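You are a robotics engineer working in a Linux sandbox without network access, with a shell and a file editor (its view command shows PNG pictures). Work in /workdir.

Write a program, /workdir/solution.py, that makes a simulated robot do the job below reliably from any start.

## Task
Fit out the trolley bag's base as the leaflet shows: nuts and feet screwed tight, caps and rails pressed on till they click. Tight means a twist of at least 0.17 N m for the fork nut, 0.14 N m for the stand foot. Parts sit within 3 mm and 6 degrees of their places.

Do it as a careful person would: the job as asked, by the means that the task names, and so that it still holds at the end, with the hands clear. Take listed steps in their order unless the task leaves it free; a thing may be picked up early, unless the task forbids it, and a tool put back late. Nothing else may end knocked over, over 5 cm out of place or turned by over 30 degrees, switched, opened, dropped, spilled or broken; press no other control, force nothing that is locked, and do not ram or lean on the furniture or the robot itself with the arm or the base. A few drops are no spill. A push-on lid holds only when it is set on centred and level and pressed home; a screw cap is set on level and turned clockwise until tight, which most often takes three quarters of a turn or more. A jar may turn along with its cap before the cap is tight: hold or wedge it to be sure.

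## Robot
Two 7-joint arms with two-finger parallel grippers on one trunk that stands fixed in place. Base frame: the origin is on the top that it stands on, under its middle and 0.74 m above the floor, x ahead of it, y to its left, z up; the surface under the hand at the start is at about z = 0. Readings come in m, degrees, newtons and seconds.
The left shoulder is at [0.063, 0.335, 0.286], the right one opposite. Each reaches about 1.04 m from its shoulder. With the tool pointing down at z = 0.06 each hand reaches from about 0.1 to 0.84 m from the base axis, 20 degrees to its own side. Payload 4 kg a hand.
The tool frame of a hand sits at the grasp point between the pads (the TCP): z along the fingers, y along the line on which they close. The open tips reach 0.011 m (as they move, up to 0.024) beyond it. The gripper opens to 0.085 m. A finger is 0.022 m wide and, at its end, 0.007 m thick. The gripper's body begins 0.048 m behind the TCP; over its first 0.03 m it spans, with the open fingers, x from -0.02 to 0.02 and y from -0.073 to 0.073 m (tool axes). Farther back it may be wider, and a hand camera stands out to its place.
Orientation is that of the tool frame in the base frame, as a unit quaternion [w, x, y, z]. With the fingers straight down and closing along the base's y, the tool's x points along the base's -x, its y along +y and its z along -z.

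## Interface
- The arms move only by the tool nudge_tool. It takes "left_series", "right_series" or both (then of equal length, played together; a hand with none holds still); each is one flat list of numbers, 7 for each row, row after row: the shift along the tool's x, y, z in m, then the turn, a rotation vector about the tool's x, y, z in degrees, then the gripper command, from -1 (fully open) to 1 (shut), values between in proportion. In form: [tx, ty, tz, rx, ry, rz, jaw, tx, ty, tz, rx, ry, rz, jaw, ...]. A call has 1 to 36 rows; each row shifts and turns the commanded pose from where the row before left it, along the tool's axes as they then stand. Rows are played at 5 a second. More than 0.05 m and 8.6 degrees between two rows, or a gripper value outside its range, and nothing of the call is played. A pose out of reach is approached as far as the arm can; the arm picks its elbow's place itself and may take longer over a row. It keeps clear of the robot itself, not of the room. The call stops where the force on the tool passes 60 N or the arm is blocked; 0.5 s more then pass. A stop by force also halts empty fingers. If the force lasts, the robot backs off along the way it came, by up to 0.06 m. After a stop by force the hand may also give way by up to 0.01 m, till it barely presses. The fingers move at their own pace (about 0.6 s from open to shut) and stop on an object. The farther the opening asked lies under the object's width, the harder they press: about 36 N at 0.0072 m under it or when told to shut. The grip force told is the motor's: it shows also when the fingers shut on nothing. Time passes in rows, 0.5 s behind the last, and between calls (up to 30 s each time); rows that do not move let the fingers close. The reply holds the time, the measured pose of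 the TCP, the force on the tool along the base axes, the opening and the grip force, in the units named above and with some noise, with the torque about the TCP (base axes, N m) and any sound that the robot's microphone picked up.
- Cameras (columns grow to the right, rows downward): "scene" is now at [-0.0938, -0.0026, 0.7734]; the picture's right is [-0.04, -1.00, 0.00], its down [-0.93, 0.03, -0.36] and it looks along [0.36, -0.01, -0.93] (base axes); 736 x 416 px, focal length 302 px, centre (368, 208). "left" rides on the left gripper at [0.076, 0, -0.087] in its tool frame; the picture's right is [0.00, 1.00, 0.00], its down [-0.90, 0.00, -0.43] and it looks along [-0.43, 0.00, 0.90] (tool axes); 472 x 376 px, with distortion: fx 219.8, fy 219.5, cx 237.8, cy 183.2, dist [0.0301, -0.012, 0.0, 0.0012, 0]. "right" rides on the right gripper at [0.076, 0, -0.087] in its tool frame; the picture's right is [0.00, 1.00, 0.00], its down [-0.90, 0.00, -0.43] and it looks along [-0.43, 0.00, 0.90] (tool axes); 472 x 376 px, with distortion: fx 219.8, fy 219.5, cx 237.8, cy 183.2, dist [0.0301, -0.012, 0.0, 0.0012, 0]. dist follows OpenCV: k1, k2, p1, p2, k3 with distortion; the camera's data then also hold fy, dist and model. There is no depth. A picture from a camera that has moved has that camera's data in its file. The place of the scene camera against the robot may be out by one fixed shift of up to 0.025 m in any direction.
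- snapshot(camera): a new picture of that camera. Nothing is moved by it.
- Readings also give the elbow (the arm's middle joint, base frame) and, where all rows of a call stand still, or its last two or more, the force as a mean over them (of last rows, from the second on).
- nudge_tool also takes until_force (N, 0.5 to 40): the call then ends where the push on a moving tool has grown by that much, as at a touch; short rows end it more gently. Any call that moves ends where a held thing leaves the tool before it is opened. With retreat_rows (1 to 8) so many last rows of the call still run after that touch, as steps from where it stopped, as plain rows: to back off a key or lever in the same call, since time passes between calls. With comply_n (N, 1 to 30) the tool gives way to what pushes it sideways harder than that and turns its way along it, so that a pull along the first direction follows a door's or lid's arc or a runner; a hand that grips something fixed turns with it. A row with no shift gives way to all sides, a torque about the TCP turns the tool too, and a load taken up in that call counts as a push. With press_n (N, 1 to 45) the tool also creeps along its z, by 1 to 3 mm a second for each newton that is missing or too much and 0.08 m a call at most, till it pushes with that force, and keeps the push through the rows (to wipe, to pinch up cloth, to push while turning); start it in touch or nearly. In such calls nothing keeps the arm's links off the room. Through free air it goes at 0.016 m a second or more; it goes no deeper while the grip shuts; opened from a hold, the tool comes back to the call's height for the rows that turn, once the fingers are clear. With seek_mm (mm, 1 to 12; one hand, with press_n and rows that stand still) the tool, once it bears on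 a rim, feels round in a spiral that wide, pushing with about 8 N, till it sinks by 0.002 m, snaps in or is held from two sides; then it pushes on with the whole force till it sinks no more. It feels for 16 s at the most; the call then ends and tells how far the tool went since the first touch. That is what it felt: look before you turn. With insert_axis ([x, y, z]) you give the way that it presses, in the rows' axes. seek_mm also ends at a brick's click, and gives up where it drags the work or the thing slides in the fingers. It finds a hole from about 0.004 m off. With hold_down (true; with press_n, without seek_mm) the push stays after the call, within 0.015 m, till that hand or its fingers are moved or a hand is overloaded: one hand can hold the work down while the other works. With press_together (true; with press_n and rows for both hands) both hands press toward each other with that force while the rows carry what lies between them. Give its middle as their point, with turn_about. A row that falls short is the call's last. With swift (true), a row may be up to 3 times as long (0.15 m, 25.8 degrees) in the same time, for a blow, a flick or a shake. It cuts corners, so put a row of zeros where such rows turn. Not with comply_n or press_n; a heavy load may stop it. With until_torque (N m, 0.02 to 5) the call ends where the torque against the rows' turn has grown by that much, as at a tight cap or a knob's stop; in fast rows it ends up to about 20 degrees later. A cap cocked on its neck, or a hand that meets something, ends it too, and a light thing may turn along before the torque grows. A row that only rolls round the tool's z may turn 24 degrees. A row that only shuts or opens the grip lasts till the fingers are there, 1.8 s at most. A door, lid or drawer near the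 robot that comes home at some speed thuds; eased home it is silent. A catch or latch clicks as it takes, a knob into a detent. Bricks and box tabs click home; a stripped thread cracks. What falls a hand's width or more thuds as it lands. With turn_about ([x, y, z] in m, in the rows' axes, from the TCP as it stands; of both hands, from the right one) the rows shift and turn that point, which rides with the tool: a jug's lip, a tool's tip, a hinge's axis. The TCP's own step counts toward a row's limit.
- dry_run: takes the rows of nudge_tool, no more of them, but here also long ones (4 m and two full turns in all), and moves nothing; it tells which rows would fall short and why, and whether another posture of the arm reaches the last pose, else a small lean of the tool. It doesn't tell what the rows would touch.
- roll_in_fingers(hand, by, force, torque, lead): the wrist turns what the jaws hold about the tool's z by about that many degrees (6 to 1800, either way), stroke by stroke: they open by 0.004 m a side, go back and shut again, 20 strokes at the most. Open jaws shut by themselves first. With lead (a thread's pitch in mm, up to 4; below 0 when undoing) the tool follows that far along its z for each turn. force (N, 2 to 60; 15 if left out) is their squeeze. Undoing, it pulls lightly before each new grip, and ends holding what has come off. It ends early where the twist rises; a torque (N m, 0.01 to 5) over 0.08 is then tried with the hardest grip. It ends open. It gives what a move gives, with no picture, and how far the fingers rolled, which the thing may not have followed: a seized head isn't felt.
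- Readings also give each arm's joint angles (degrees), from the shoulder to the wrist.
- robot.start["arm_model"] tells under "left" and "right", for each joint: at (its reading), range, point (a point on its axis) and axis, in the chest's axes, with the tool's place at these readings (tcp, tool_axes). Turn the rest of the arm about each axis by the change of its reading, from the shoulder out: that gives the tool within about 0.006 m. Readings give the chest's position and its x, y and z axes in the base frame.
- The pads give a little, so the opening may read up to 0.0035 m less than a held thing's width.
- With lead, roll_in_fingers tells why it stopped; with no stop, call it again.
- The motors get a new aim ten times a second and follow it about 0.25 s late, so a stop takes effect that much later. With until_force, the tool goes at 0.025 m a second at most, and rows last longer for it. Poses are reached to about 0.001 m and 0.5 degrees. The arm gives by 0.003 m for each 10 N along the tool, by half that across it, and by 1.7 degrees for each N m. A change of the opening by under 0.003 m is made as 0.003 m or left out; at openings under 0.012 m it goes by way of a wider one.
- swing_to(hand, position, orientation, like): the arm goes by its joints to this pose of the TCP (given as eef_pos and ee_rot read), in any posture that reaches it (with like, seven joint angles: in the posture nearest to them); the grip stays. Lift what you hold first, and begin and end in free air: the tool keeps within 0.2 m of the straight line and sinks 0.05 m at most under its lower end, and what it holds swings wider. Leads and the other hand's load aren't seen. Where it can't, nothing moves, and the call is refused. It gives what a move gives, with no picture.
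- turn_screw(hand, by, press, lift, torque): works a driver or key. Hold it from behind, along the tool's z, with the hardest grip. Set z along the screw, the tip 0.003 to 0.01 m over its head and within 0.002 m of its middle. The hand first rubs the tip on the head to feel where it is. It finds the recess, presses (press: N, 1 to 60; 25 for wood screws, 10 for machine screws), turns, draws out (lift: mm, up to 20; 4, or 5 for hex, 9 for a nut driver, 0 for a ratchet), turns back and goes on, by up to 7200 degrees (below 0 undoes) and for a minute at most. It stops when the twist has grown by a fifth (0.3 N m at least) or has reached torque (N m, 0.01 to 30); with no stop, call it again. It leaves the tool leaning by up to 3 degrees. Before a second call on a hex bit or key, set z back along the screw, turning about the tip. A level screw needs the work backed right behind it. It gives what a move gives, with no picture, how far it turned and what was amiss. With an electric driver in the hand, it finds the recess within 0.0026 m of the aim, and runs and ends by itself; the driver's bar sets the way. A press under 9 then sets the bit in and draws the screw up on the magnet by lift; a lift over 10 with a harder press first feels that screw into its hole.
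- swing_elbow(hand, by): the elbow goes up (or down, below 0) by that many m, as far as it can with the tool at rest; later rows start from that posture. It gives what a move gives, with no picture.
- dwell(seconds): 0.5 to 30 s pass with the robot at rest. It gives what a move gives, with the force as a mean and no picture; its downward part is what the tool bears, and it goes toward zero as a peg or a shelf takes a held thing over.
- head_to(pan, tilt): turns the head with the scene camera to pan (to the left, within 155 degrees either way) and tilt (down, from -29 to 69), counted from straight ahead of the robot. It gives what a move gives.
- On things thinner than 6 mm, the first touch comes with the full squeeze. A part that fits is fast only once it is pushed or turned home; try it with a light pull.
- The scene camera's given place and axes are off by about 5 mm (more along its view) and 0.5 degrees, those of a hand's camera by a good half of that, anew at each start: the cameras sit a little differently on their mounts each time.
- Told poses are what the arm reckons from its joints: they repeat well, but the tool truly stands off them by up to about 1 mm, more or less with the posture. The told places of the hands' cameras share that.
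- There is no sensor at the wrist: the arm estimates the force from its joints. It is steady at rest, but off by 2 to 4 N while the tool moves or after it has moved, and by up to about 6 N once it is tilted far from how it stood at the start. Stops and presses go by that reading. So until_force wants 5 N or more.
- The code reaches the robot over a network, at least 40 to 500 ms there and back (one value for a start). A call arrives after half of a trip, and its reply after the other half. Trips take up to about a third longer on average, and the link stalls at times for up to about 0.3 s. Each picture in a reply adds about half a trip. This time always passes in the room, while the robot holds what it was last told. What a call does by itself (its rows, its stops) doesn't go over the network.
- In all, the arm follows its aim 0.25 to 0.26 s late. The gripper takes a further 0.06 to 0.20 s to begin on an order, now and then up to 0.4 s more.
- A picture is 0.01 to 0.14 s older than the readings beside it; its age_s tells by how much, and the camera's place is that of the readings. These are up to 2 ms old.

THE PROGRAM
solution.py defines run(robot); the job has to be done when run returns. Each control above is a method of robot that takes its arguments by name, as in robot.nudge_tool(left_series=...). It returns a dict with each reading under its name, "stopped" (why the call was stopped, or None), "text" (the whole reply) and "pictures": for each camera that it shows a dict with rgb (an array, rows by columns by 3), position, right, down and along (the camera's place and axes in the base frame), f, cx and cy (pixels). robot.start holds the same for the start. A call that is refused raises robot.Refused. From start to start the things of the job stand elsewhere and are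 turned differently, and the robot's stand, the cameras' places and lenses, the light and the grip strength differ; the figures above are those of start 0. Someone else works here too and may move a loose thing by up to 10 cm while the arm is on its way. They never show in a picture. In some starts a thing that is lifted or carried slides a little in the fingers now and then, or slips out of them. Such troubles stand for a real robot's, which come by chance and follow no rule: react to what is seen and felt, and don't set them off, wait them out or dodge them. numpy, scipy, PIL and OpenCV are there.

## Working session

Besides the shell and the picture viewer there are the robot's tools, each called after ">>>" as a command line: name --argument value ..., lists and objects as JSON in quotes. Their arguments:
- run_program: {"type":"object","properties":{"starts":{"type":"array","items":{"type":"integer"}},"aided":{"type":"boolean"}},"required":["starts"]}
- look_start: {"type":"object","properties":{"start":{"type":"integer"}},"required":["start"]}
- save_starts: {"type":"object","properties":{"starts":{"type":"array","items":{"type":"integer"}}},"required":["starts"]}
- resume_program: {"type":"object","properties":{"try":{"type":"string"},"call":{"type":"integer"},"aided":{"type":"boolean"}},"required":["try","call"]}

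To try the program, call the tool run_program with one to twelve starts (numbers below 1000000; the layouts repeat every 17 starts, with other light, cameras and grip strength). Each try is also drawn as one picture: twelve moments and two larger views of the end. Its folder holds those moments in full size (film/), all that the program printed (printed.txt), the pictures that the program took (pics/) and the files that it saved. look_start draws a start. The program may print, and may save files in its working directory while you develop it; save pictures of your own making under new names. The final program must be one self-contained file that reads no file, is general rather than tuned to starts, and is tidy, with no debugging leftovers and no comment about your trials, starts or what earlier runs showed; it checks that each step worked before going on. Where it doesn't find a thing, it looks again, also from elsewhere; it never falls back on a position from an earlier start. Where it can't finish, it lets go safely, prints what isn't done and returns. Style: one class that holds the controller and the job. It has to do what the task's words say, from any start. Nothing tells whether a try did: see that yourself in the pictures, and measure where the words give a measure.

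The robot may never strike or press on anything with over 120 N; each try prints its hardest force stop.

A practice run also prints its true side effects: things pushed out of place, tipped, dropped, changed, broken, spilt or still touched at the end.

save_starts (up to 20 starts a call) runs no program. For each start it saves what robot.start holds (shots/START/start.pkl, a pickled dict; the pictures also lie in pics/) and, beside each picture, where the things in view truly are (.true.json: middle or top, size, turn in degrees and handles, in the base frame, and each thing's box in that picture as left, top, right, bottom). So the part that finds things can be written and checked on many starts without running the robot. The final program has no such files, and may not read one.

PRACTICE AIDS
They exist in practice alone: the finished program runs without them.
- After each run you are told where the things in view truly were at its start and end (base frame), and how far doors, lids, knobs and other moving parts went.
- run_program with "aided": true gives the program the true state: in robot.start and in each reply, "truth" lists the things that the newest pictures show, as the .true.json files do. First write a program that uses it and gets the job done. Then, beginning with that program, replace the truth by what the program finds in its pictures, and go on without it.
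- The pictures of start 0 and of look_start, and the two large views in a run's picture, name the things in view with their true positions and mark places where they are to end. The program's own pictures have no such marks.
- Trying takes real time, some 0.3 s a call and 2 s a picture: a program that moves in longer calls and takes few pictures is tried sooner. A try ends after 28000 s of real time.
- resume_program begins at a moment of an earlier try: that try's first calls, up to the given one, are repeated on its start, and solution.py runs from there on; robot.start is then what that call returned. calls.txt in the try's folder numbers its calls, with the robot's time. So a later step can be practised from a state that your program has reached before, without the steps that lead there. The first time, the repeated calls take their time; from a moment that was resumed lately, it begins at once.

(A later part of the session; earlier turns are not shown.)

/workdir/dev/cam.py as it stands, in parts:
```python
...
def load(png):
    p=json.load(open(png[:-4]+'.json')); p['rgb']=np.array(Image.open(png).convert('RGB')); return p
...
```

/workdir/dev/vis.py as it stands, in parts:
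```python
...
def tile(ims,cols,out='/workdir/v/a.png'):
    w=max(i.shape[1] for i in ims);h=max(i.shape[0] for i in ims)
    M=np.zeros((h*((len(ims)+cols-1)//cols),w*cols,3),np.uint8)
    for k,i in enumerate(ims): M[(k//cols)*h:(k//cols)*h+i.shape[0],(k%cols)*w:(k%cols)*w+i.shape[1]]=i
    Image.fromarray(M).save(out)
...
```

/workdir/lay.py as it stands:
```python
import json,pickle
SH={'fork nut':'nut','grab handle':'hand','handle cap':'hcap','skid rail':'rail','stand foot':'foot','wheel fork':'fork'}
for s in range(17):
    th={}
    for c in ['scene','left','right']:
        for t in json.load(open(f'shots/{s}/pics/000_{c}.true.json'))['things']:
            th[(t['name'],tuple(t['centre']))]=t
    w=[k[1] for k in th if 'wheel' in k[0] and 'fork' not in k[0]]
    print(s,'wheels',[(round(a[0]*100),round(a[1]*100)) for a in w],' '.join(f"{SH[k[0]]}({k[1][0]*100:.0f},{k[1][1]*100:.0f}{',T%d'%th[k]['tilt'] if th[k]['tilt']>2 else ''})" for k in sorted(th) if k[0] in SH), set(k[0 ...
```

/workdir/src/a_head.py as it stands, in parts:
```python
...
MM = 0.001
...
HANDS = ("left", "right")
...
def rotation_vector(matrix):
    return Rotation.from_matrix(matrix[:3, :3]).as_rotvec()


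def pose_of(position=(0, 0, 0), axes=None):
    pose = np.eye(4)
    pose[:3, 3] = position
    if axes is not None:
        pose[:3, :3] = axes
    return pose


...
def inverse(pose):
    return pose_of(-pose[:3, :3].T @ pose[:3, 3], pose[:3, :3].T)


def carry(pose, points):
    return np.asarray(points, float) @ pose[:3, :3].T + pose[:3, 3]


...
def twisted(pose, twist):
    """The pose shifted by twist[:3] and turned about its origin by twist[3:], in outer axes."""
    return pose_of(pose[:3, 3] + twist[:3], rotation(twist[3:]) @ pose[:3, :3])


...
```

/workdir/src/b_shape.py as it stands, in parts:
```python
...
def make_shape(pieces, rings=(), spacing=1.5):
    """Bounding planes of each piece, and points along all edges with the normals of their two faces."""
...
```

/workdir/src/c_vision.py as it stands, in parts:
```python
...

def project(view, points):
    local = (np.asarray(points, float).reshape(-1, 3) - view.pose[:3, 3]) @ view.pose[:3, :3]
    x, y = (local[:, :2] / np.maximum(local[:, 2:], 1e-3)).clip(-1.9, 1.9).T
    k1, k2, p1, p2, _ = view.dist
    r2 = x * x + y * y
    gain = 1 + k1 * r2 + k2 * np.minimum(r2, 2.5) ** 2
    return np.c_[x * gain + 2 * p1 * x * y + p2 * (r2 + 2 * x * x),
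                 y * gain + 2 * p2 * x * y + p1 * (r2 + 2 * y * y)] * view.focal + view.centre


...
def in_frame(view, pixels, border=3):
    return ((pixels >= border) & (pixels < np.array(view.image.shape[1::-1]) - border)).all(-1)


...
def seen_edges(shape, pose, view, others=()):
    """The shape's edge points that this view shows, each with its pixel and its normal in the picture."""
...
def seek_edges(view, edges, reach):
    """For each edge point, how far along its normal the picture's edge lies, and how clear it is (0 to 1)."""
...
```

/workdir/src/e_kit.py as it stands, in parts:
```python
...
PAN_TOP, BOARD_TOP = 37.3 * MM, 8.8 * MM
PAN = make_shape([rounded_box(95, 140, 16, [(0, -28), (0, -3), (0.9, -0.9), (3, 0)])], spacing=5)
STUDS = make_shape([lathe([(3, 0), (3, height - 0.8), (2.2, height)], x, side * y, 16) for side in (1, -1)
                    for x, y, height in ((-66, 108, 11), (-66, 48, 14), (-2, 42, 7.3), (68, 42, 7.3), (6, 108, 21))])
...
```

View /workdir/start0/pics/000_scene.png

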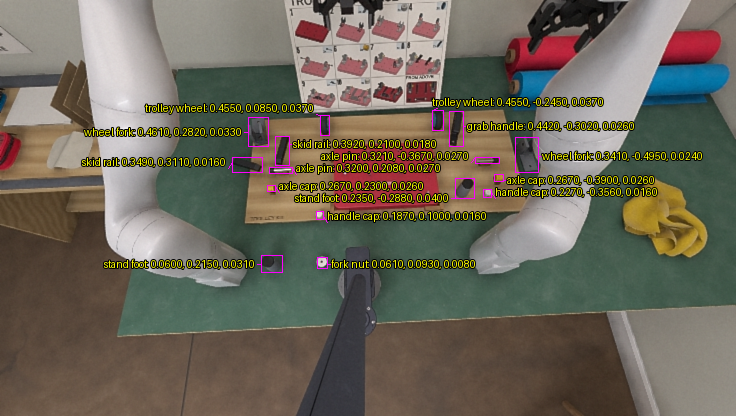

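```bash
cd /workdir && python3 -c "
import pickle,numpy as np
from PIL import Image
M=Image.new('RGB',(736*2,330*4))
for k,s in enumerate([2,4,5,6,8,10,13,16]):
    p=pickle.load(open(f'runs/014_start{s}/snap_scene.pkl','rb'))
    M.paste(Image.fromarray(p['rgb'][40:370]),((k%2)*736,(k//2)*330))
M.save('v/a.png')
"; python3 lay.py
```

```text
0 wheels [(46, 8), (46, -24)] nut(6,9) hand(44,-30) hcap(19,10) hcap(23,-36) rail(35,31,T9) rail(39,21) foot(6,22) foot(24,-29) fork(34,-50) fork(46,28) 
1 wheels [(46, 8), (46, -24)] nut(13,21) nut(22,-42) hand(38,-43) hcap(28,15) rail(36,19) rail(37,31,T14) foot(7,-21) foot(24,9) fork(44,16) fork(47,-44) 
2 wheels [(46, 8), (46, -24)] nut(6,9) nut(22,-42) hand(37,-46,T8) hcap(12,18) rail(40,29) rail(40,23) foot(23,-32) foot(30,36,T93) fork(44,16) fork(47,-35) 
3 wheels [(46, 38), (46, 6)] nut(13,-14) nut(24,47) hand(37,-1) hcap(19,-5) rail(42,60) rail(52,60,T90) foot(18,4) fork(34,-24) fork(46,48) {'trolley pan'}
4 wheels [(40, 34), (40, 0)] nut(1,-12) nut(1,40) hand(32,-23,T11) hcap(6,-14) hcap(20,41) rail(38,55) rail(44,54) foot(21,-9) fork(36,44) fork(44,-13) 
5 wheels [(46, 18), (46, -14)] nut(10,-25) nut(17,40,T44) hand(29,-39,T7) hcap(29,20) rail(38,35) rail(51,39,T10) foot(12,-11) foot(14,23) fork(47,-31) fork(49,30) 
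6 wheels [(46, 18), (46, -14)] nut(16,-29,T90) nut(28,39) hand(44,-33) hcap(20,29) rail(44,32) rail(48,38) foot(8,18) foot(12,-10) fork(44,26) fork(45,-23) 
7 wheels [(46, 18), (46, -14)] nut(19,-43) nut(22,36) hand(43,-24) hcap(18,32) rail(31,40,T11) rail(39,40) foot(5,20) foot(11,-12) fork(32,-44) fork(44,26) 
8 wheels [(46, 28), (46, -4)] nut(13,-21) nut(15,30) hand(38,-27,T7) hcap(23,51,T90) rail(40,49) rail(44,42) foot(13,37,T93) foot(25,-8) fork(44,36) fork(46,-12) 
9 wheels [(46, 18), (46, -14)] nut(12,-25) nut(24,21) hand(41,-38,T8) hcap(13,19) rail(39,38) rail(40,31) foot(12,-14) foot(18,22) fork(44,26) fork(44,-23) 
10 wheels [(46, 18), (46, -14)] nut(20,-34) nut(29,39) hand(47,-38,T7) hcap(16,28,T86) rail(35,41,T10) rail(42,32) foot(19,36) foot(26,-24) fork(31,24) fork(44,-22) 
11 wheels [(40, 24), (40, -10)] nut(16,-38) nut(20,44) hand(44,-24) hcap(22,23) rail(44,45) rail(45,37) foot(-0,42) foot(2,-13) fork(32,-32,T15) fork(33,47,T8) 
12 wheels [(40, 24), (40, -10)] nut(2,41) nut(10,-20) hand(38,-22) hcap(16,-29) rail(39,36) rail(46,45,T11) foot(15,-14) foot(21,44) fork(33,-34,T18) fork(39,30) 
13 wheels [(46, 8), (46, -24)] nut(22,-41) nut(24,15) hand(41,-34) hcap(22,28) rail(34,32,T90) rail(44,22) foot(8,8) foot(27,-29) fork(40,16) fork(41,-48,T8) 
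14 wheels [(46, 38), (46, 6)] nut(12,-10) nut(26,57) hand(39,-12) hcap(19,-14) rail(44,60) rail(44,52) foot(24,45) foot(27,1) fork(44,46) fork(48,-4) 
15 wheels [(40, 24), (40, -10)] nut(8,24) nut(13,-20) hand(40,-28) hcap(1,-22) rail(30,45,T11) rail(40,40) foot(18,30) foot(22,-18) fork(35,-21) fork(39,30) 
16 wheels [(40, 24), (40, -10)] nut(11,-26,T90) hand(39,-33,T6) hcap(6,-26) hcap(11,25,T86) rail(31,34) rail(39,42) foot(14,-12) foot(20,33) fork(33,-17) fork(45,34) 
```

View /workdir/v/a.png

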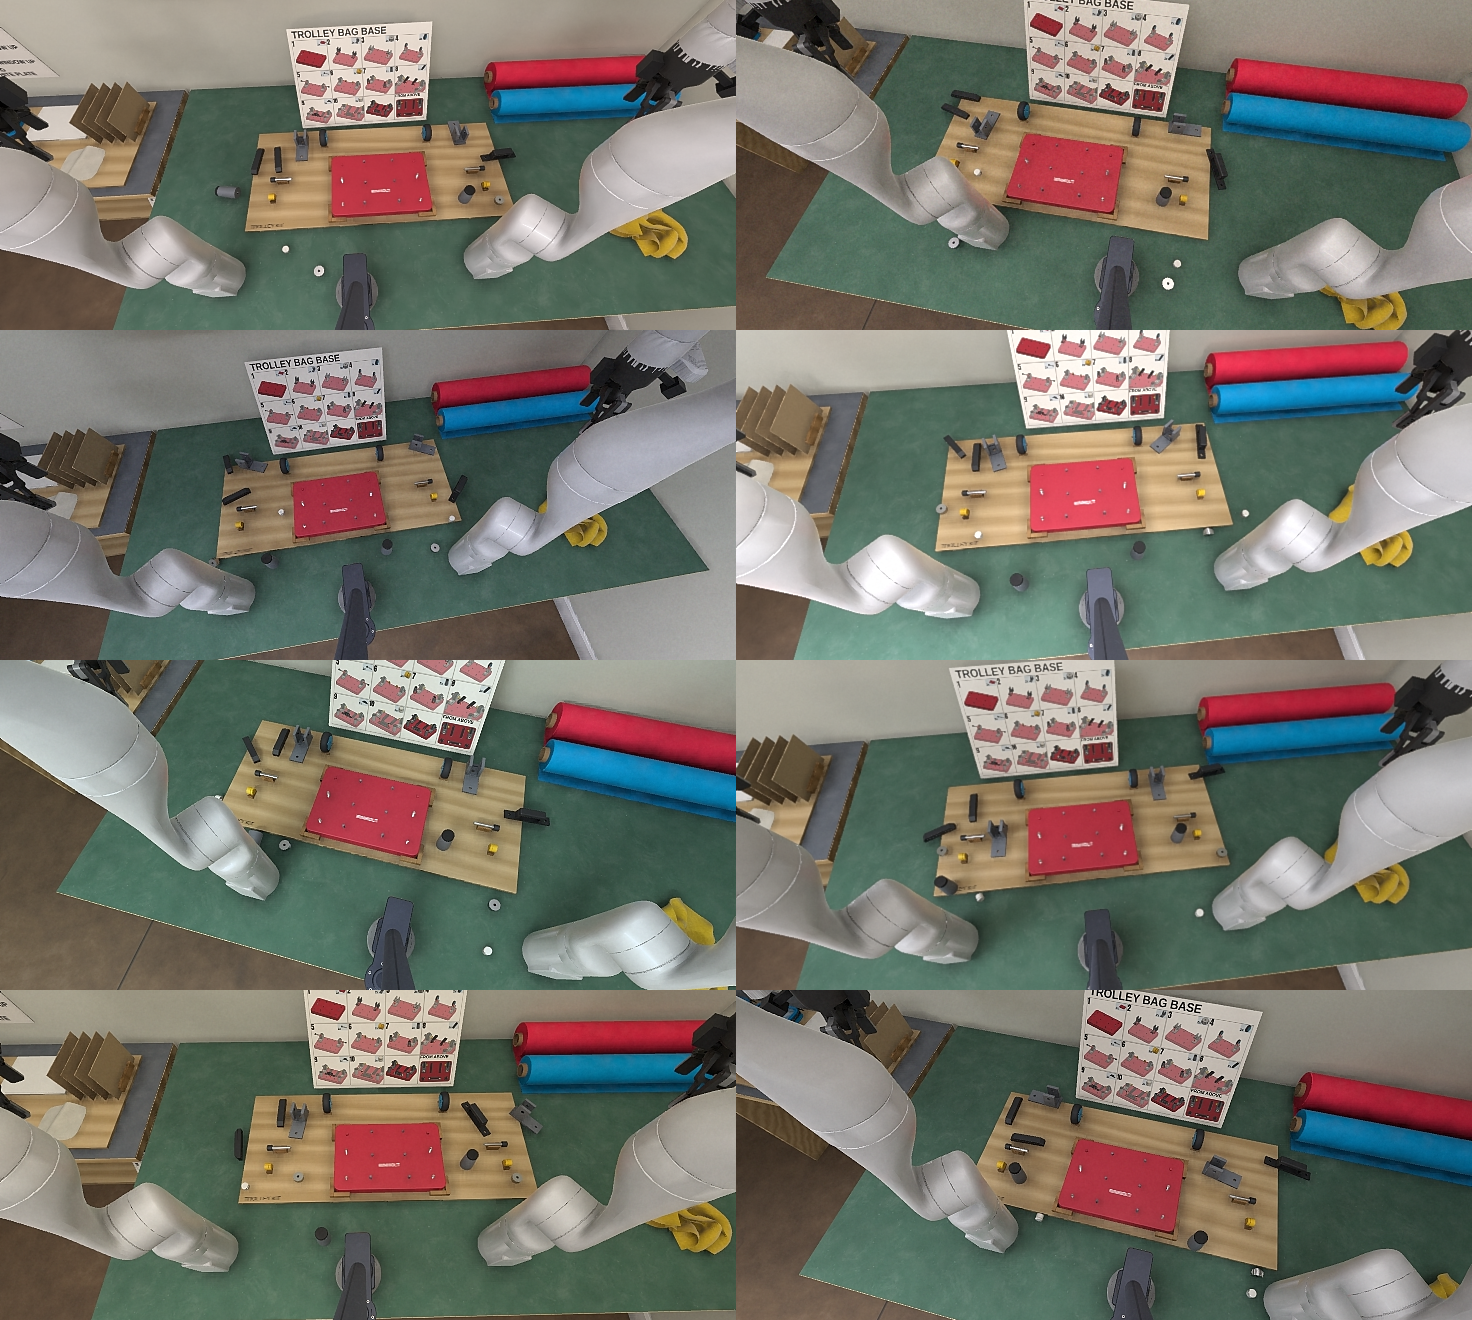

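```bash
cd /workdir && python3 -c "
import pickle,numpy as np
from PIL import Image
L=[(2,'left_cal0'),(5,'right_cal1'),(6,'left_sur0'),(8,'right_sur0'),(10,'left_sur1'),(13,'right_sur1'),(16,'left_sur2'),(11,'right_sur2'),(12,'left_cal2')]
M=Image.new('RGB',(472*3,376*3))
for k,(s,n) in enumerate(L):
    p=pickle.load(open(f'runs/014_start{s}/snap_{n}.pkl','rb'))
    M.paste(Image.fromarray(p['rgb']),((k%3)*472,(k//3)*376))
M.save('v/a.png'); print({k:v for k,v in p.items() if k not in('rgb','readings')}); print(p['readings'].keys())
"
```

```text
{'position': array([0.1836, 0.0208, 0.2652]), 'right': array([-0.8874,  0.4609, -0.0034]), 'down': array([0.3737, 0.7237, 0.5801]), 'along': array([ 0.2699,  0.5136, -0.8146]), 'f': 219.8, 'cx': 237.8, 'cy': 183.2, 'fy': 219.5, 'dist': array([ 0.0301, -0.012 ,  0.    ,  0.0012,  0.    ]), 'model': 'radial', 'age_s': 0.025}
dict_keys(['stopped', 'time_s', 'left_eef_pos', 'left_ee_rot', 'left_force', 'left_wrist_torque', 'left_gripper_width', 'left_gripper_force', 'left_joint angles', 'left_elbow', 'right_eef_pos', 'right_ee_rot', 'right_force', 'right_wrist_torque', 'right_gripper_width', 'right_gripper_force', 'right_joint angles', 'right_elbow', 'chest position', 'chest axes', 'head pan, tilt', 'truth', 'arm_model', 'taken'])
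```

View /workdir/v/a.png

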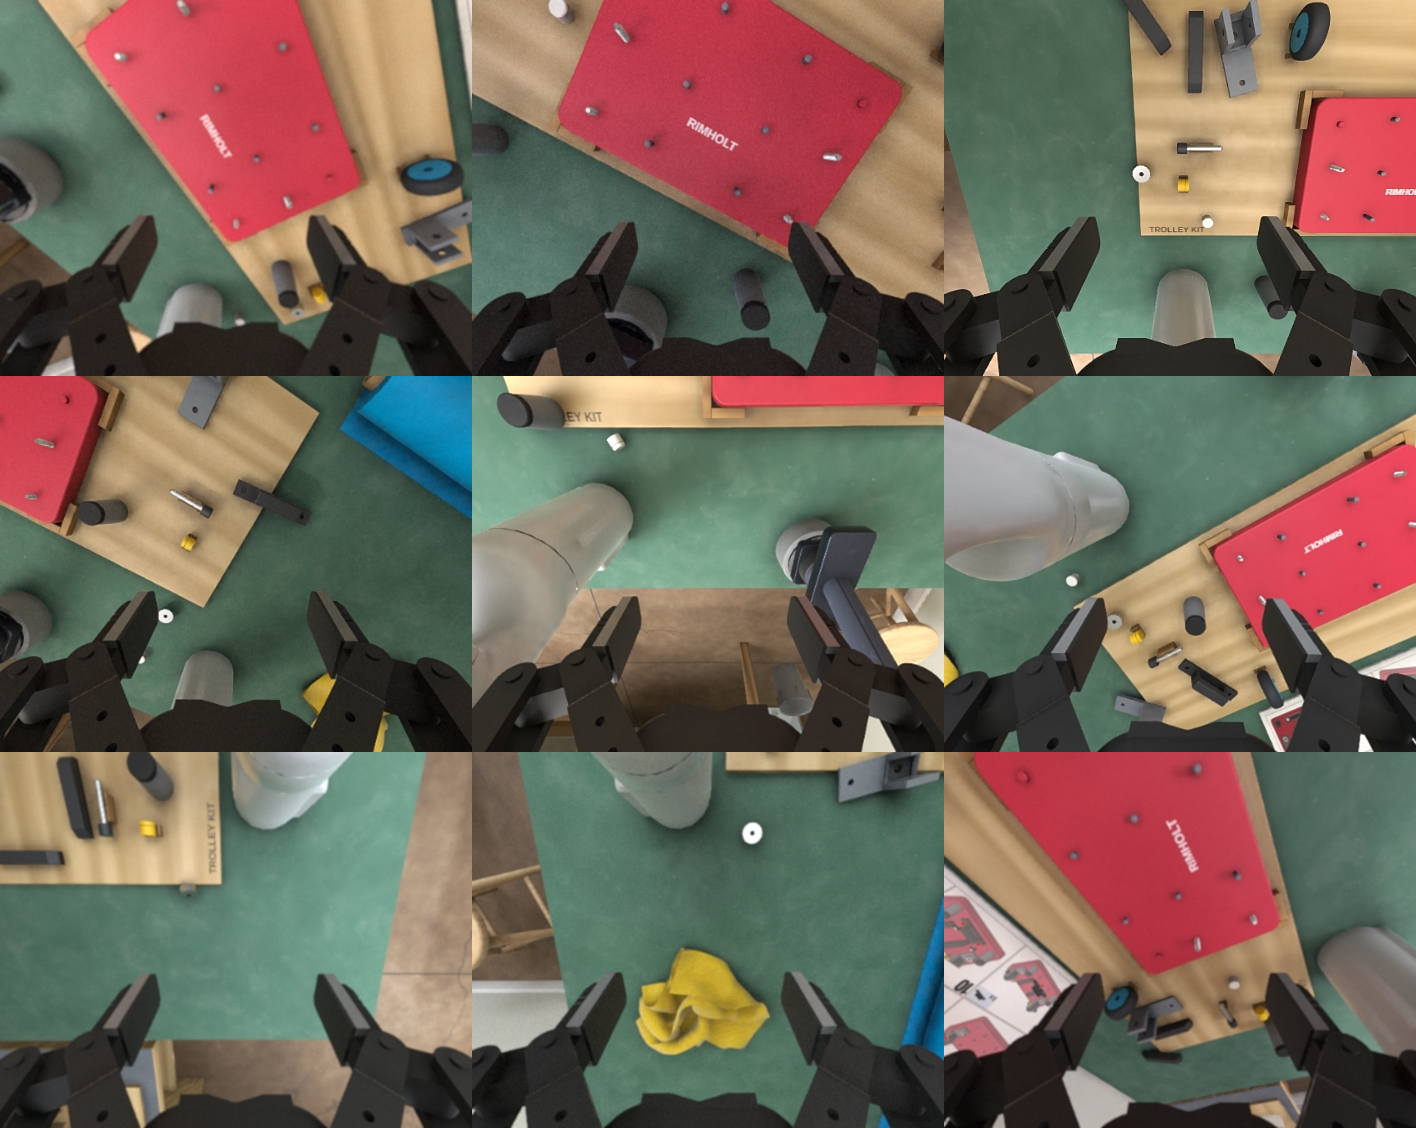

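```bash
cd /workdir && python3 - <<'EOF'
s=open('src/c_vision.py').read()
s=s.replace('''def project(view, points):''','''def make_view(picture, mount):
    """A picture with its camera; `mount` is how the camera truly sits against its told place."""
    axes = Rotation.from_matrix(np.array([picture["right"], picture["down"], picture["along"]], float).T)
    told = pose_of(picture["position"], axes.as_matrix())
    return Bag(told=told, pose=told @ mount, focal=np.array([picture["f"], picture.get("fy", picture["f"])]),
               centre=np.array([picture["cx"], picture["cy"]]), dist=np.array(picture.get("dist", np.zeros(5)), float),
               image=np.array(picture["rgb"], np.float32), matter=None, blind=None)


def project(view, points):''',1)
s=s.rstrip()+'''


def stiffness(spreads, axes=np.eye(3)):
    """The weight of a belief in a pose, from its spreads in mm along these axes and in degrees about them."""
    frame = np.kron(np.eye(2), axes[:3, :3])
    return frame @ np.diag(np.r_[np.array(spreads[:3]) * MM, np.radians(spreads[3:])] ** -2.0) @ frame.T


def twist_between(start, end):
    return np.r_[end[:3, 3] - start[:3, 3], rotation_vector(end[:3, :3] @ start[:3, :3].T)]


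def refine(shape, pose, views, reaches, belief, others=(), camera=None):
    """Pulls the shape's edges onto those of the pictures, held by a belief (a pose and its stiffness).

    With `camera`, the stiffness of the belief that the camera sits as told, its mount is fitted as well.
    """
    size = 6 if camera is None else 12
    hold = np.zeros((size, size))
    hold[:6, :6] = belief[1]
    mount = inverse(views[0].told) @ views[0].pose
    if camera is not None:
        hold[6:, 6:] = camera
    for reach in reaches:
        rows, offsets, clear, weights = [], [], [], []
        for view in views:
            edges = seen_edges(shape, pose, view, others)
            world = carry(pose, edges.points)
            pull = np.array([((project(view, world + 0.1 * MM * axis) - edges.pixels) * edges.normals).sum(1)
                             for axis in (X, Y, Z)]).T / (0.1 * MM)
            told = view.told[:3, :3]
            rows.append(np.c_[pull, np.cross(world - pose[:3, 3], pull),
                              -pull @ told, -np.cross(world - view.pose[:3, 3], pull) @ told][:, :size])
            found = seek_edges(view, edges, reach) if len(world) else (np.zeros(0), np.zeros(0))
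            offsets.append(found[0]), clear.append(found[1]), weights.append(edges.weights)
        rows, offsets, clear, weights = np.vstack(rows), *map(np.concatenate, (offsets, clear, weights))
        wanted = np.r_[twist_between(pose, belief[0]), twist_between(mount, np.eye(4))][:size]
        step = np.zeros(size)
        for tolerance in reach * np.array([1, 0.6, 0.4, 0.3, 0.25, 0.25]):
            trust = weights * clear / (1 + ((offsets - rows @ step) / tolerance) ** 2) ** 2 / max(0.7, 0.2 * reach) ** 2
            normal = rows.T @ (rows * trust[:, None]) + hold
            step = np.linalg.solve(normal, rows.T @ (trust * offsets) + hold @ wanted)
        pose = twisted(pose, step[:6])
        if camera is not None:
            mount = twisted(mount, step[6:])
            for view in views:
                view.pose = view.told @ mount
    agreed = (weights * clear * np.exp(-0.5 * ((offsets - rows @ step) / 0.7) ** 2)).sum()
    return Bag(pose=pose, mount=mount, agreed=agreed, length=weights.sum(), share=agreed / max(weights.sum(), 1e-9),
               spread=np.sqrt(np.diag(np.linalg.inv(normal))))

'''
open('src/c_vision.py','w').write(s)
EOF
cat > dev/v1.py <<'EOF'
exec(open('/workdir/dev/vis.py').read())
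import time
STARTS=[2,3,4,5,6,8,10,11,12,13,15,16]
def load(s,n): return pickle.load(open(f'/workdir/runs/014_start{s}/snap_{n}.pkl','rb'))
def has(s,n): return os.path.exists(f'/workdir/runs/014_start{s}/snap_{n}.pkl')
def redness(a): return cv2.GaussianBlur(((a[...,0]>1.8*a[...,1])&(a[...,2]>0.85*a[...,1])).astype(np.float32),(0,0),0.7)
def fingers(v):
    v.blind=np.zeros(v.image.shape[:2],np.uint8); v.blind[210:,:175]=255; v.blind[210:,310:]=255; v.blind[310:]=255
EOF
cat > dev/v2.py <<'EOF'
exec(open('/workdir/dev/v1.py').read())
BENCH=make_shape(PAN.pieces+STUDS.pieces,spacing=3)
out={}
for s in STARTS:
    c=np.array(open(f'/workdir/runs/014_start{s}/printed.txt').readline().split('[')[1].split(']')[0].split(),float)
    for h in HANDS:
        V=[make_view(load(s,f'{h}_cal{k}'),np.eye(4)) for k in range(3) if has(s,f'{h}_cal{k}')]
        for v in V: fingers(v); v.matter=redness(v.image); v.rgb=v.image.astype(np.uint8)
        t=time.time(); p0=pose_of(c); bel=(p0,stiffness([30,30,1,.15,.15,5])); cam=stiffness([3,3,5,.4,.4,.4])
        f=refine(PAN,p0,V,(30,20,12,6),bel,camera=cam)
        f1=refine(PAN,f.pose,V,(4,3,2),bel,camera=cam)
        for v in V: v.matter=1-v.matter
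        f=refine(BENCH,f1.pose,V,(3,2,2),bel,camera=cam)
        w=twist_between(np.eye(4),f.mount); w1=twist_between(np.eye(4),f1.mount)
        print(s,h[0],len(V),(f.pose[:3,3]*1000).round(1),np.degrees(rotation_vector(f.pose)).round(2),(w[:3]*1000).round(1),np.degrees(w[3:]).round(2),'d',((w-w1)[:3]*1000).round(1),round(f1.share,2),round(f.share,2),(f.spread[6:9]*1000).round(1),round(time.time()-t,1))
        out[s,h]=(f.pose,f.mount)
pickle.dump(out,open('/workdir/v/cal.pkl','wb'))
EOF
python3 dev/v2.py
```

```text
2 l 3 [290.8 -79.1  37.2] [ 0.11  0.03 -0.38] [ 3.7  2.5 -5. ] [ 0.11 -0.19  0.43] d [0.1 0.1 0.1] 0.96 0.91 [0.3 0.3 0.3] 0.3
2 r 3 [291.1 -77.7  37.7] [0.2  0.03 0.17] [ 1.8  0.2 -1.4] [ 0.11  0.18 -0.27] d [ 0.2  0.1 -0.5] 0.95 0.9 [0.3 0.3 0.3] 0.3
3 l 3 [290.8 220.4  36.3] [-0.02 -0.05 -0.27] [ 2.2 -0.3 -1.6] [-0.08 -0.11  0.28] d [ 0.2 -0.1 -0.2] 0.96 0.89 [0.3 0.2 0.3] 0.1
3 r 3 [290.6 220.5  37.2] [-0.07 -0.02 -0.01] [-2.9  1.   2.3] [-0.06  0.35 -0.06] d [ 0.   0.2 -0.1] 0.96 0.86 [0.3 0.3 0.2] 0.1
4 l 3 [240.7 170.4  35.7] [ 0.03  0.1  -0.42] [ 0.8  0.7 -4.8] [ 0.3  -0.01  0.21] d [ 0.1  0.  -0. ] 0.98 0.92 [0.3 0.2 0.3] 0.1
4 r 3 [239.3 170.3  36.9] [ 0.03  0.06 -0.18] [0.5 1.3 6.1] [-0.17  0.07  0.11] d [ 0.2  0.1 -0.1] 0.96 0.88 [0.3 0.3 0.2] 0.1
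5 l 3 [291.1  18.7  35. ] [-0.2   0.03 -1.02] [-0.8 -1.7  2. ] [ 0.02 -0.6   1.02] d [0.1 0.3 0.5] 0.94 0.86 [0.3 0.3 0.3] 0.1
5 r 3 [289.3  19.7  37.1] [-0.01 -0.03  0.01] [-1.5 -1.2 -1.9] [ 0.07  0.11 -0.04] d [ 0.1  0.  -0.1] 0.93 0.86 [0.3 0.3 0.2] 0.1
6 l 3 [289.1  19.6  36.1] [-0.03  0.11 -0.45] [2.2 1.7 3.7] [-0.22 -0.1   0.47] d [0.  0.2 0.3] 0.97 0.88 [0.3 0.3 0.3] 0.1
6 r 3 [289.2  18.6  36.8] [-0.05  0.07 -0.44] [-2.7 -0.8 -0.4] [-0.07 -0.22  0.27] d [ 0.1 -0.1 -0.2] 0.96 0.88 [0.3 0.3 0.3] 0.1
8 l 3 [290.7 119.6  35.1] [-0.02  0.03 -0.98] [ 1.  -3.8  2.5] [-0.11 -0.12  1.09] d [0.2 0.3 0.4] 0.95 0.8 [0.3 0.2 0.3] 0.1
8 r 3 [289.3 118.7  37.1] [-0.14 -0.03  0.62] [ 3.7  1.6 -3.6] [-0.14  0.07 -0.6 ] d [-0.1  0.2  0.1] 0.95 0.85 [0.3 0.3 0.3] 0.1
10 l 3 [289.3  19.9  36.4] [-0.04  0.09  0.15] [-1.7 -1.9 -5.7] [-0.29 -0.16  0.02] d [ 0.1 -0.   0.1] 0.95 0.9 [0.3 0.3 0.3] 0.1
10 r 3 [290.2  20.1  37.5] [0.09 0.07 0.11] [-0.  -0.   0.6] [-0.12 -0.21 -0.23] d [ 0.4  0.1 -0.3] 0.96 0.89 [0.3 0.3 0.3] 0.1
11 l 3 [240.7  69.9  36.4] [-0.03  0.04  0.05] [-0.2 -0.9  9.2] [-0.1   0.11 -0.09] d [-0.   0.  -0.3] 0.96 0.91 [0.3 0.2 0.3] 0.1
11 r 3 [240.   70.3  36.8] [ 0.03  0.01 -0.54] [3.3 0.3 1.7] [0.08 0.08 0.52] d [-0.1  0.2  0.1] 0.94 0.88 [0.3 0.3 0.2] 0.1
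12 l 3 [240.3  70.4  34.3] [ 0.13  0.13 -1.16] [-1.2 -0.9  6.1] [-0.03 -0.35  0.99] d [-0.   0.1  0.1] 0.95 0.87 [0.3 0.2 0.3] 0.1
12 r 3 [239.   71.8  36.3] [0.13 0.18 0.04] [ 1.1 -2.4  0. ] [-0.24 -0.42 -0.13] d [-0.3  0.3  0.2] 0.94 0.87 [0.3 0.3 0.2] 0.1
13 l 3 [290.6 -79.5  35.9] [0.03 0.06 0.42] [ 0.5  0.5 -4.3] [-0.11  0.05 -0.32] d [-0.1  0.  -0.2] 0.98 0.9 [0.3 0.3 0.3] 0.1
13 r 3 [289.6 -79.   36.8] [ 0.05 -0.01  0.01] [-1.  -1.5  2.1] [-0.18 -0.1  -0.24] d [ 0.1  0.1 -0. ] 0.96 0.89 [0.3 0.3 0.2] 0.1
15 l 3 [240.4  69.4  35.4] [-0.    0.03 -0.46] [ 0.8 -0.4 -4.4] [0.11 0.07 0.28] d [0.2 0.1 0.4] 0.97 0.85 [0.3 0.3 0.3] 0.1
15 r 3 [241.4  69.   36.7] [-0.03  0.   -0.05] [ 0.9  0.6 -5.1] [-0.06 -0.11 -0.1 ] d [ 0.2  0.2 -0.1] 0.97 0.86 [0.3 0.3 0.3] 0.1
16 l 3 [240.   70.2  36.4] [-0.03  0.06 -0.3 ] [ 1.  -1.7  0.2] [-0.28 -0.18  0.41] d [0.3 0.1 0.2] 0.95 0.89 [0.3 0.3 0.2] 0.1
16 r 3 [240.8  69.2  37.9] [-0.07  0.05  0.48] [-1.6 -0.6  3.5] [-0.28  0.49 -0.39] d [-0.1  0.2  0.1] 0.96 0.85 [0.3 0.3 0.3] 0.1
```

```bash
cd /workdir && cat > dev/v2.py <<'EOF'
exec(open('/workdir/dev/v1.py').read())
BENCH=make_shape(PAN.pieces+STUDS.pieces,spacing=3)
out={}
for s in STARTS:
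    c=np.array(open(f'/workdir/runs/014_start{s}/printed.txt').readline().split('[')[1].split(']')[0].split(),float); c[2]=PAN_TOP
    for h in HANDS:
        V=[make_view(load(s,f'{h}_{n}{k}'),np.eye(4)) for n in('cal','sur') for k in range(3) if has(s,f'{h}_{n}{k}')]
        for v in V: fingers(v); v.matter=redness(v.image); v.rgb=v.image.astype(np.uint8)
        t=time.time(); p0=pose_of(c); bel=(p0,stiffness([30,30,.05,.05,.05,5])); cam=stiffness([3,3,5,.4,.4,.4])
        f=refine(PAN,p0,V[:3],(30,20,12,6),bel,camera=cam)
        for v in V: v.pose=v.told@f.mount
        f1=refine(PAN,f.pose,V,(8,4,3,2),bel,camera=cam)
        for v in V: v.matter=1-v.matter
        f=refine(BENCH,f1.pose,V,(3,2,2),bel,camera=cam)
        w=twist_between(np.eye(4),f.mount); w1=twist_between(np.eye(4),f1.mount)
        print(s,h[0],len(V),(f.pose[:3,3]*1000).round(1),np.degrees(rotation_vector(f.pose)).round(2),(w[:3]*1000).round(1),np.degrees(w[3:]).round(2),round(f1.share,2),round(f.share,2))
        out[s,h]=(f.pose,f.mount)
pickle.dump(out,open('/workdir/v/cal.pkl','wb'))
# orthophotos
def ortho(v,pan,z,x0,x1,y0,y1,res):
    gx,gy=np.meshgrid(np.arange(x1,x0,-res),np.arange(y1,y0,-res),indexing='ij')
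    P=carry(pan,np.c_[gx.ravel(),gy.ravel(),np.full(gx.size,z)]*MM); q=project(v,P).reshape(*gx.shape,2).astype(np.float32)
    return cv2.remap(v.image,q[...,0],q[...,1],cv2.INTER_LINEAR).astype(np.uint8)
ims=[]
for s,h,n in [(6,'left','sur0'),(8,'right','sur0')]:
    pan,m=out[s,h]; v=make_view(load(s,f'{h}_{n}'),m); im=ortho(v,pan,-28.5,-200,300,-550,550,0.8)
    for y in range(-500,501,100): cv2.line(im,(int((550-y)/.8),0),(int((550-y)/.8),2000),(255,255,255),1)
    for x in range(-100,301,100): cv2.line(im,(0,int((300-x)/.8)),(3000,int((300-x)/.8)),(255,255,255),1)
    ims.append(im)
tile(ims,1)
EOF
python3 dev/v2.py
```

```text
2 l 6 [290.9 -79.2  37.3] [0.08 0.03 0.  ] [ 4.1  2.1 -5.2] [ 0.02 -0.14  0.04] 0.83 0.82
2 r 6 [291.1 -77.4  37.3] [0.1  0.01 0.03] [ 1.9  0.4 -0.9] [ 0.19  0.11 -0.14] 0.9 0.86
3 l 6 [290.9 220.2  37.3] [ 0.01 -0.02 -0.06] [ 2.5 -0.1 -2.7] [-0.13 -0.08  0.06] 0.87 0.83
3 r 6 [290.6 220.5  37.3] [-0.03  0.01 -0.05] [-2.5  1.4  2.3] [ 0.01  0.25 -0.05] 0.91 0.83
4 l 6 [240.6 170.3  37.3] [ 0.05 -0.01 -0.09] [-0.1  0.9 -6.4] [ 0.24  0.26 -0.05] 0.89 0.84
4 r 6 [239.2 170.4  37.3] [-0.    0.01 -0.  ] [0.2 1.5 5.8] [-0.15  0.19 -0.04] 0.89 0.83
5 l 6 [291.2  18.8  37.3] [-0.15  0.04 -0.02] [-1.1 -2.4 -0.8] [-0.3  -0.24  0.12] 0.87 0.76
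5 r 6 [289.2  19.7  37.3] [ 0.02 -0.   -0.35] [-1.4 -1.4 -2.1] [ 0.03 -0.03  0.3 ] 0.84 0.78
6 l 6 [289.   19.7  37.3] [-0.02  0.02 -0.17] [2.5 1.5 2.4] [-0.36 -0.08  0.19] 0.9 0.81
6 r 6 [289.1  18.6  37.3] [-0.06  0.02 -0.07] [-3.1 -0.7 -0.9] [-0.09 -0.02 -0.05] 0.84 0.8
8 l 6 [290.5 119.7  37.3] [-0.01 -0.01 -0.29] [ 0.9 -4.   0.1] [-0.34  0.11  0.48] 0.8 0.72
8 r 6 [289.3 118.6  37.3] [-0.09 -0.01  0.17] [ 3.2  1.3 -3.9] [-0.23  0.01 -0.14] 0.87 0.8
10 l 6 [289.2  19.9  37.3] [0.01 0.01 0.13] [-1.4 -1.7 -6.7] [-0.32 -0.23  0.02] 0.85 0.82
10 r 6 [290.2  20.2  37.3] [0.02 0.04 0.07] [-0.1 -0.2  0.8] [-0.13 -0.21 -0.2 ] 0.86 0.82
11 l 6 [240.6  69.9  37.3] [-0.01 -0.01  0.08] [-0.2 -0.3  8.4] [-0.04  0.09 -0.12] 0.87 0.85
11 r 6 [240.   70.4  37.3] [-0.04 -0.01 -0.02] [2.9 0.6 1.3] [0.09 0.33 0.07] 0.83 0.82
12 l 6 [240.2  70.9  37.3] [ 0.02  0.03 -0.62] [-1.7 -0.8  2.9] [-0.25 -0.12  0.49] 0.81 0.77
12 r 6 [238.9  72.1  37.3] [0.03 0.07 0.21] [ 1.5 -2.  -0.9] [-0.22 -0.44 -0.32] 0.86 0.82
13 l 6 [290.3 -79.4  37.3] [0.03 0.03 0.06] [ 0.   0.9 -5.7] [-0.14  0.02  0.03] 0.85 0.81
13 r 6 [289.6 -78.9  37.3] [ 0.02 -0.    0.05] [-0.7 -1.2  1.7] [-0.13 -0.15 -0.3 ] 0.85 0.83
15 l 6 [240.2  69.3  37.3] [-0.04 -0.   -0.1 ] [ 0.2  0.2 -6.3] [ 0.1   0.29 -0.04] 0.87 0.77
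15 r 6 [241.4  69.   37.3] [-0.04  0.01 -0.04] [ 1.   0.5 -5.7] [-0.13 -0.14 -0.12] 0.87 0.8
16 l 6 [239.8  70.1  37.3] [ 0.05 -0.01 -0.1 ] [ 1.9 -1.2 -0.5] [-0.22 -0.31  0.15] 0.86 0.82
16 r 6 [241.1  69.2  37.3] [-0.03  0.01 -0.02] [-1.7 -1.   4. ] [-0.3   0.34  0.09] 0.92 0.82
```

View /workdir/v/a.png

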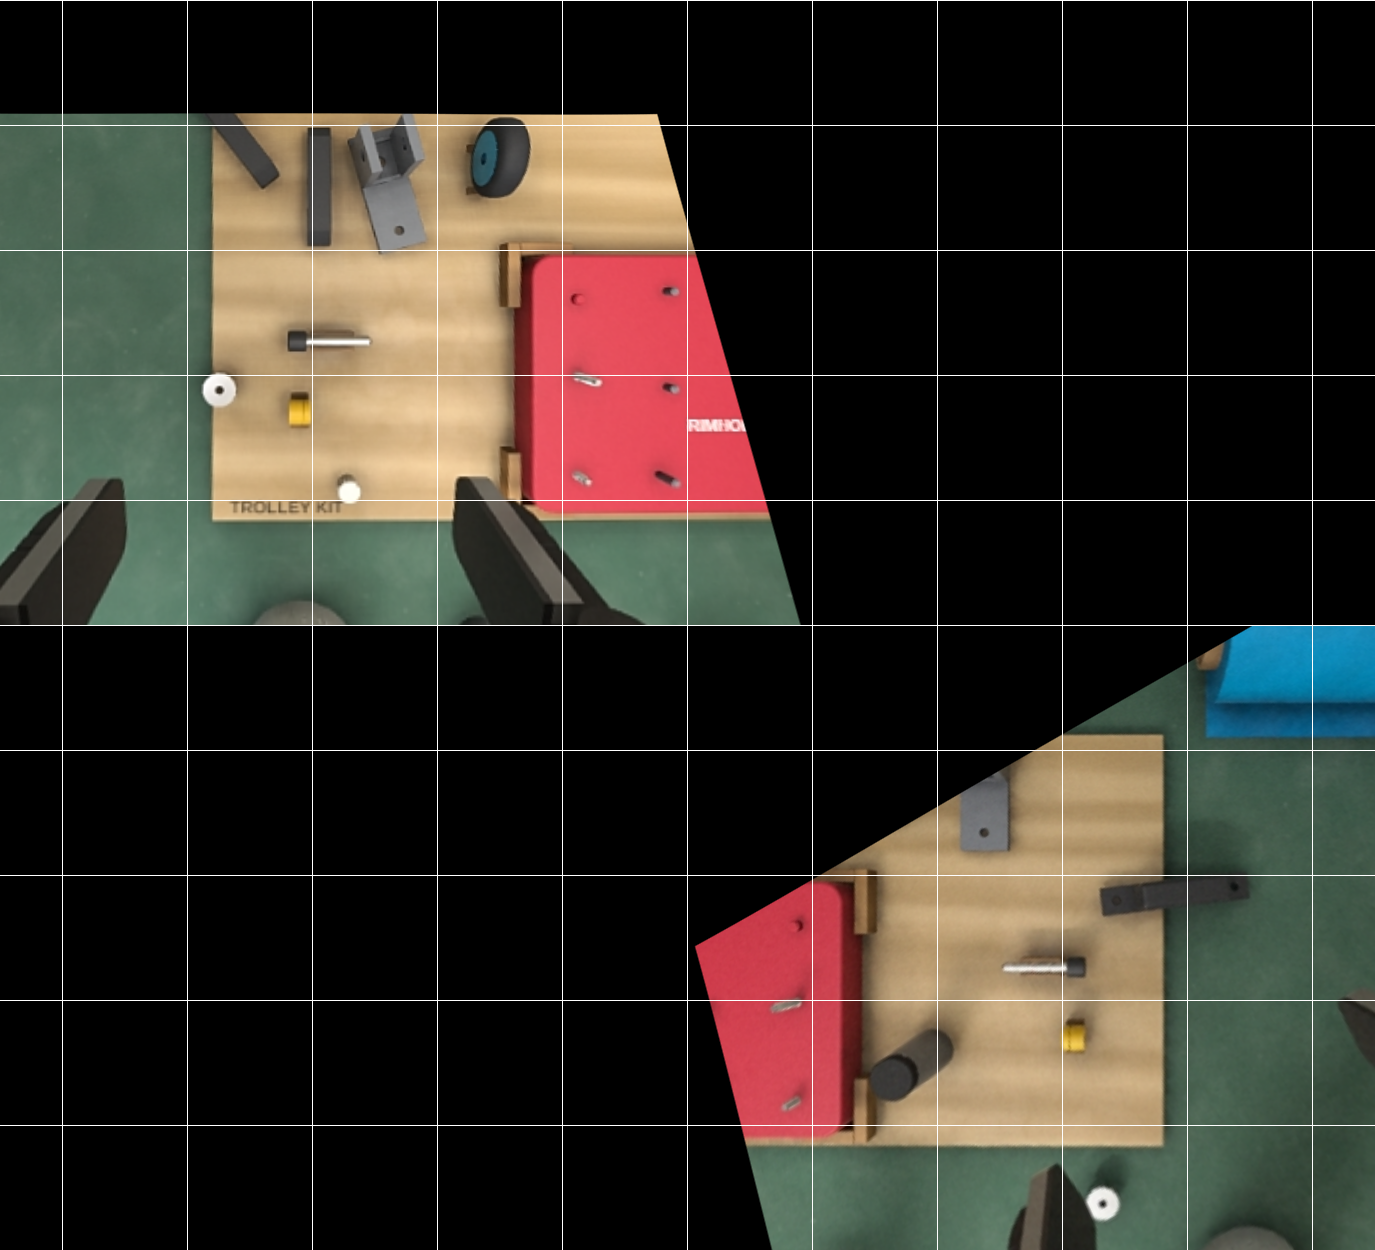

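```bash
cd /workdir && cat > dev/v3.py <<'EOF'
exec(open('/workdir/dev/v1.py').read())
cal=pickle.load(open('/workdir/v/cal.pkl','rb'))
L=[]
for s in STARTS:
    for f in sorted(glob.glob(f'/workdir/runs/014_start{s}/snap_*.pkl')):
        n=os.path.basename(f)[5:-4]
        if n=='scene': continue
        p=load(s,n); v=make_view(p,np.eye(4)); q=project(v,[[0,0,0],[0,0,.15],[0,0,0.3]])
        if in_frame(v,q[:2],25).all() and (q[:2,1]<230).all(): L.append((s,n,v.pose[:3,3].round(2),q.round()))
for l in L: print(l[:3])
EOF
python3 dev/v3.py
```

```text
(3, 'right_sur1', array([0.11, 0.09, 0.34]))
(4, 'right_sur1', array([0.11, 0.01, 0.34]))
```

```bash
cd /workdir && cat > dev/v3.py <<'EOF'
exec(open('/workdir/dev/v1.py').read())
cal=pickle.load(open('/workdir/v/cal.pkl','rb'))
L=[]
for s in STARTS:
    for f in sorted(glob.glob(f'/workdir/runs/014_start{s}/snap_*.pkl')):
        n=os.path.basename(f)[5:-4]
        if n=='scene': continue
        p=load(s,n); v=make_view(p,np.eye(4)); q=project(v,[[0,0,0],[0,0,.1]])
        if in_frame(v,q[:2],10).all() and (q[:2,1]<230).all(): L.append((s,n,v.pose[:3,3].round(2)))
print(L)
ims=[]
def hand_of(p): return min(HANDS,key=lambda h:np.linalg.norm(np.array(p['readings'][h+'_eef_pos'])-p['position']))
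for s,n,_ in L[::max(1,len(L)//6)][:6]:
    p=load(s,n); v=make_view(p,cal[s,hand_of(p)][1]); im=cv2.resize((255*(p['rgb']/255)**.7).astype(np.uint8),None,fx=1.5,fy=1.5)
    for z in (0,.05,.1,.15,.2):
        a=np.linspace(0,6.3,40); q=project(v,np.c_[.05*np.cos(a),.05*np.sin(a),z+0*a])*1.5
        cv2.polylines(im,[q.astype(np.int32)],False,(255,int(z*1250),0),1)
    ims.append(im)
tile(ims,2)
EOF
python3 dev/v3.py
```

```text
[(3, 'right_sur1', array([0.11, 0.09, 0.34])), (4, 'right_sur1', array([0.11, 0.01, 0.34])), (5, 'left_sur1', array([0.17, 0.18, 0.33])), (6, 'left_sur1', array([0.17, 0.16, 0.33])), (8, 'left_sur1', array([0.25, 0.26, 0.3 ])), (10, 'left_sur1', array([0.17, 0.16, 0.33])), (12, 'left_sur1', array([0.25, 0.23, 0.3 ])), (13, 'part4_a', array([0.06, 0.15, 0.29])), (13, 'part4_b', array([0.05, 0.08, 0.23]))]
```

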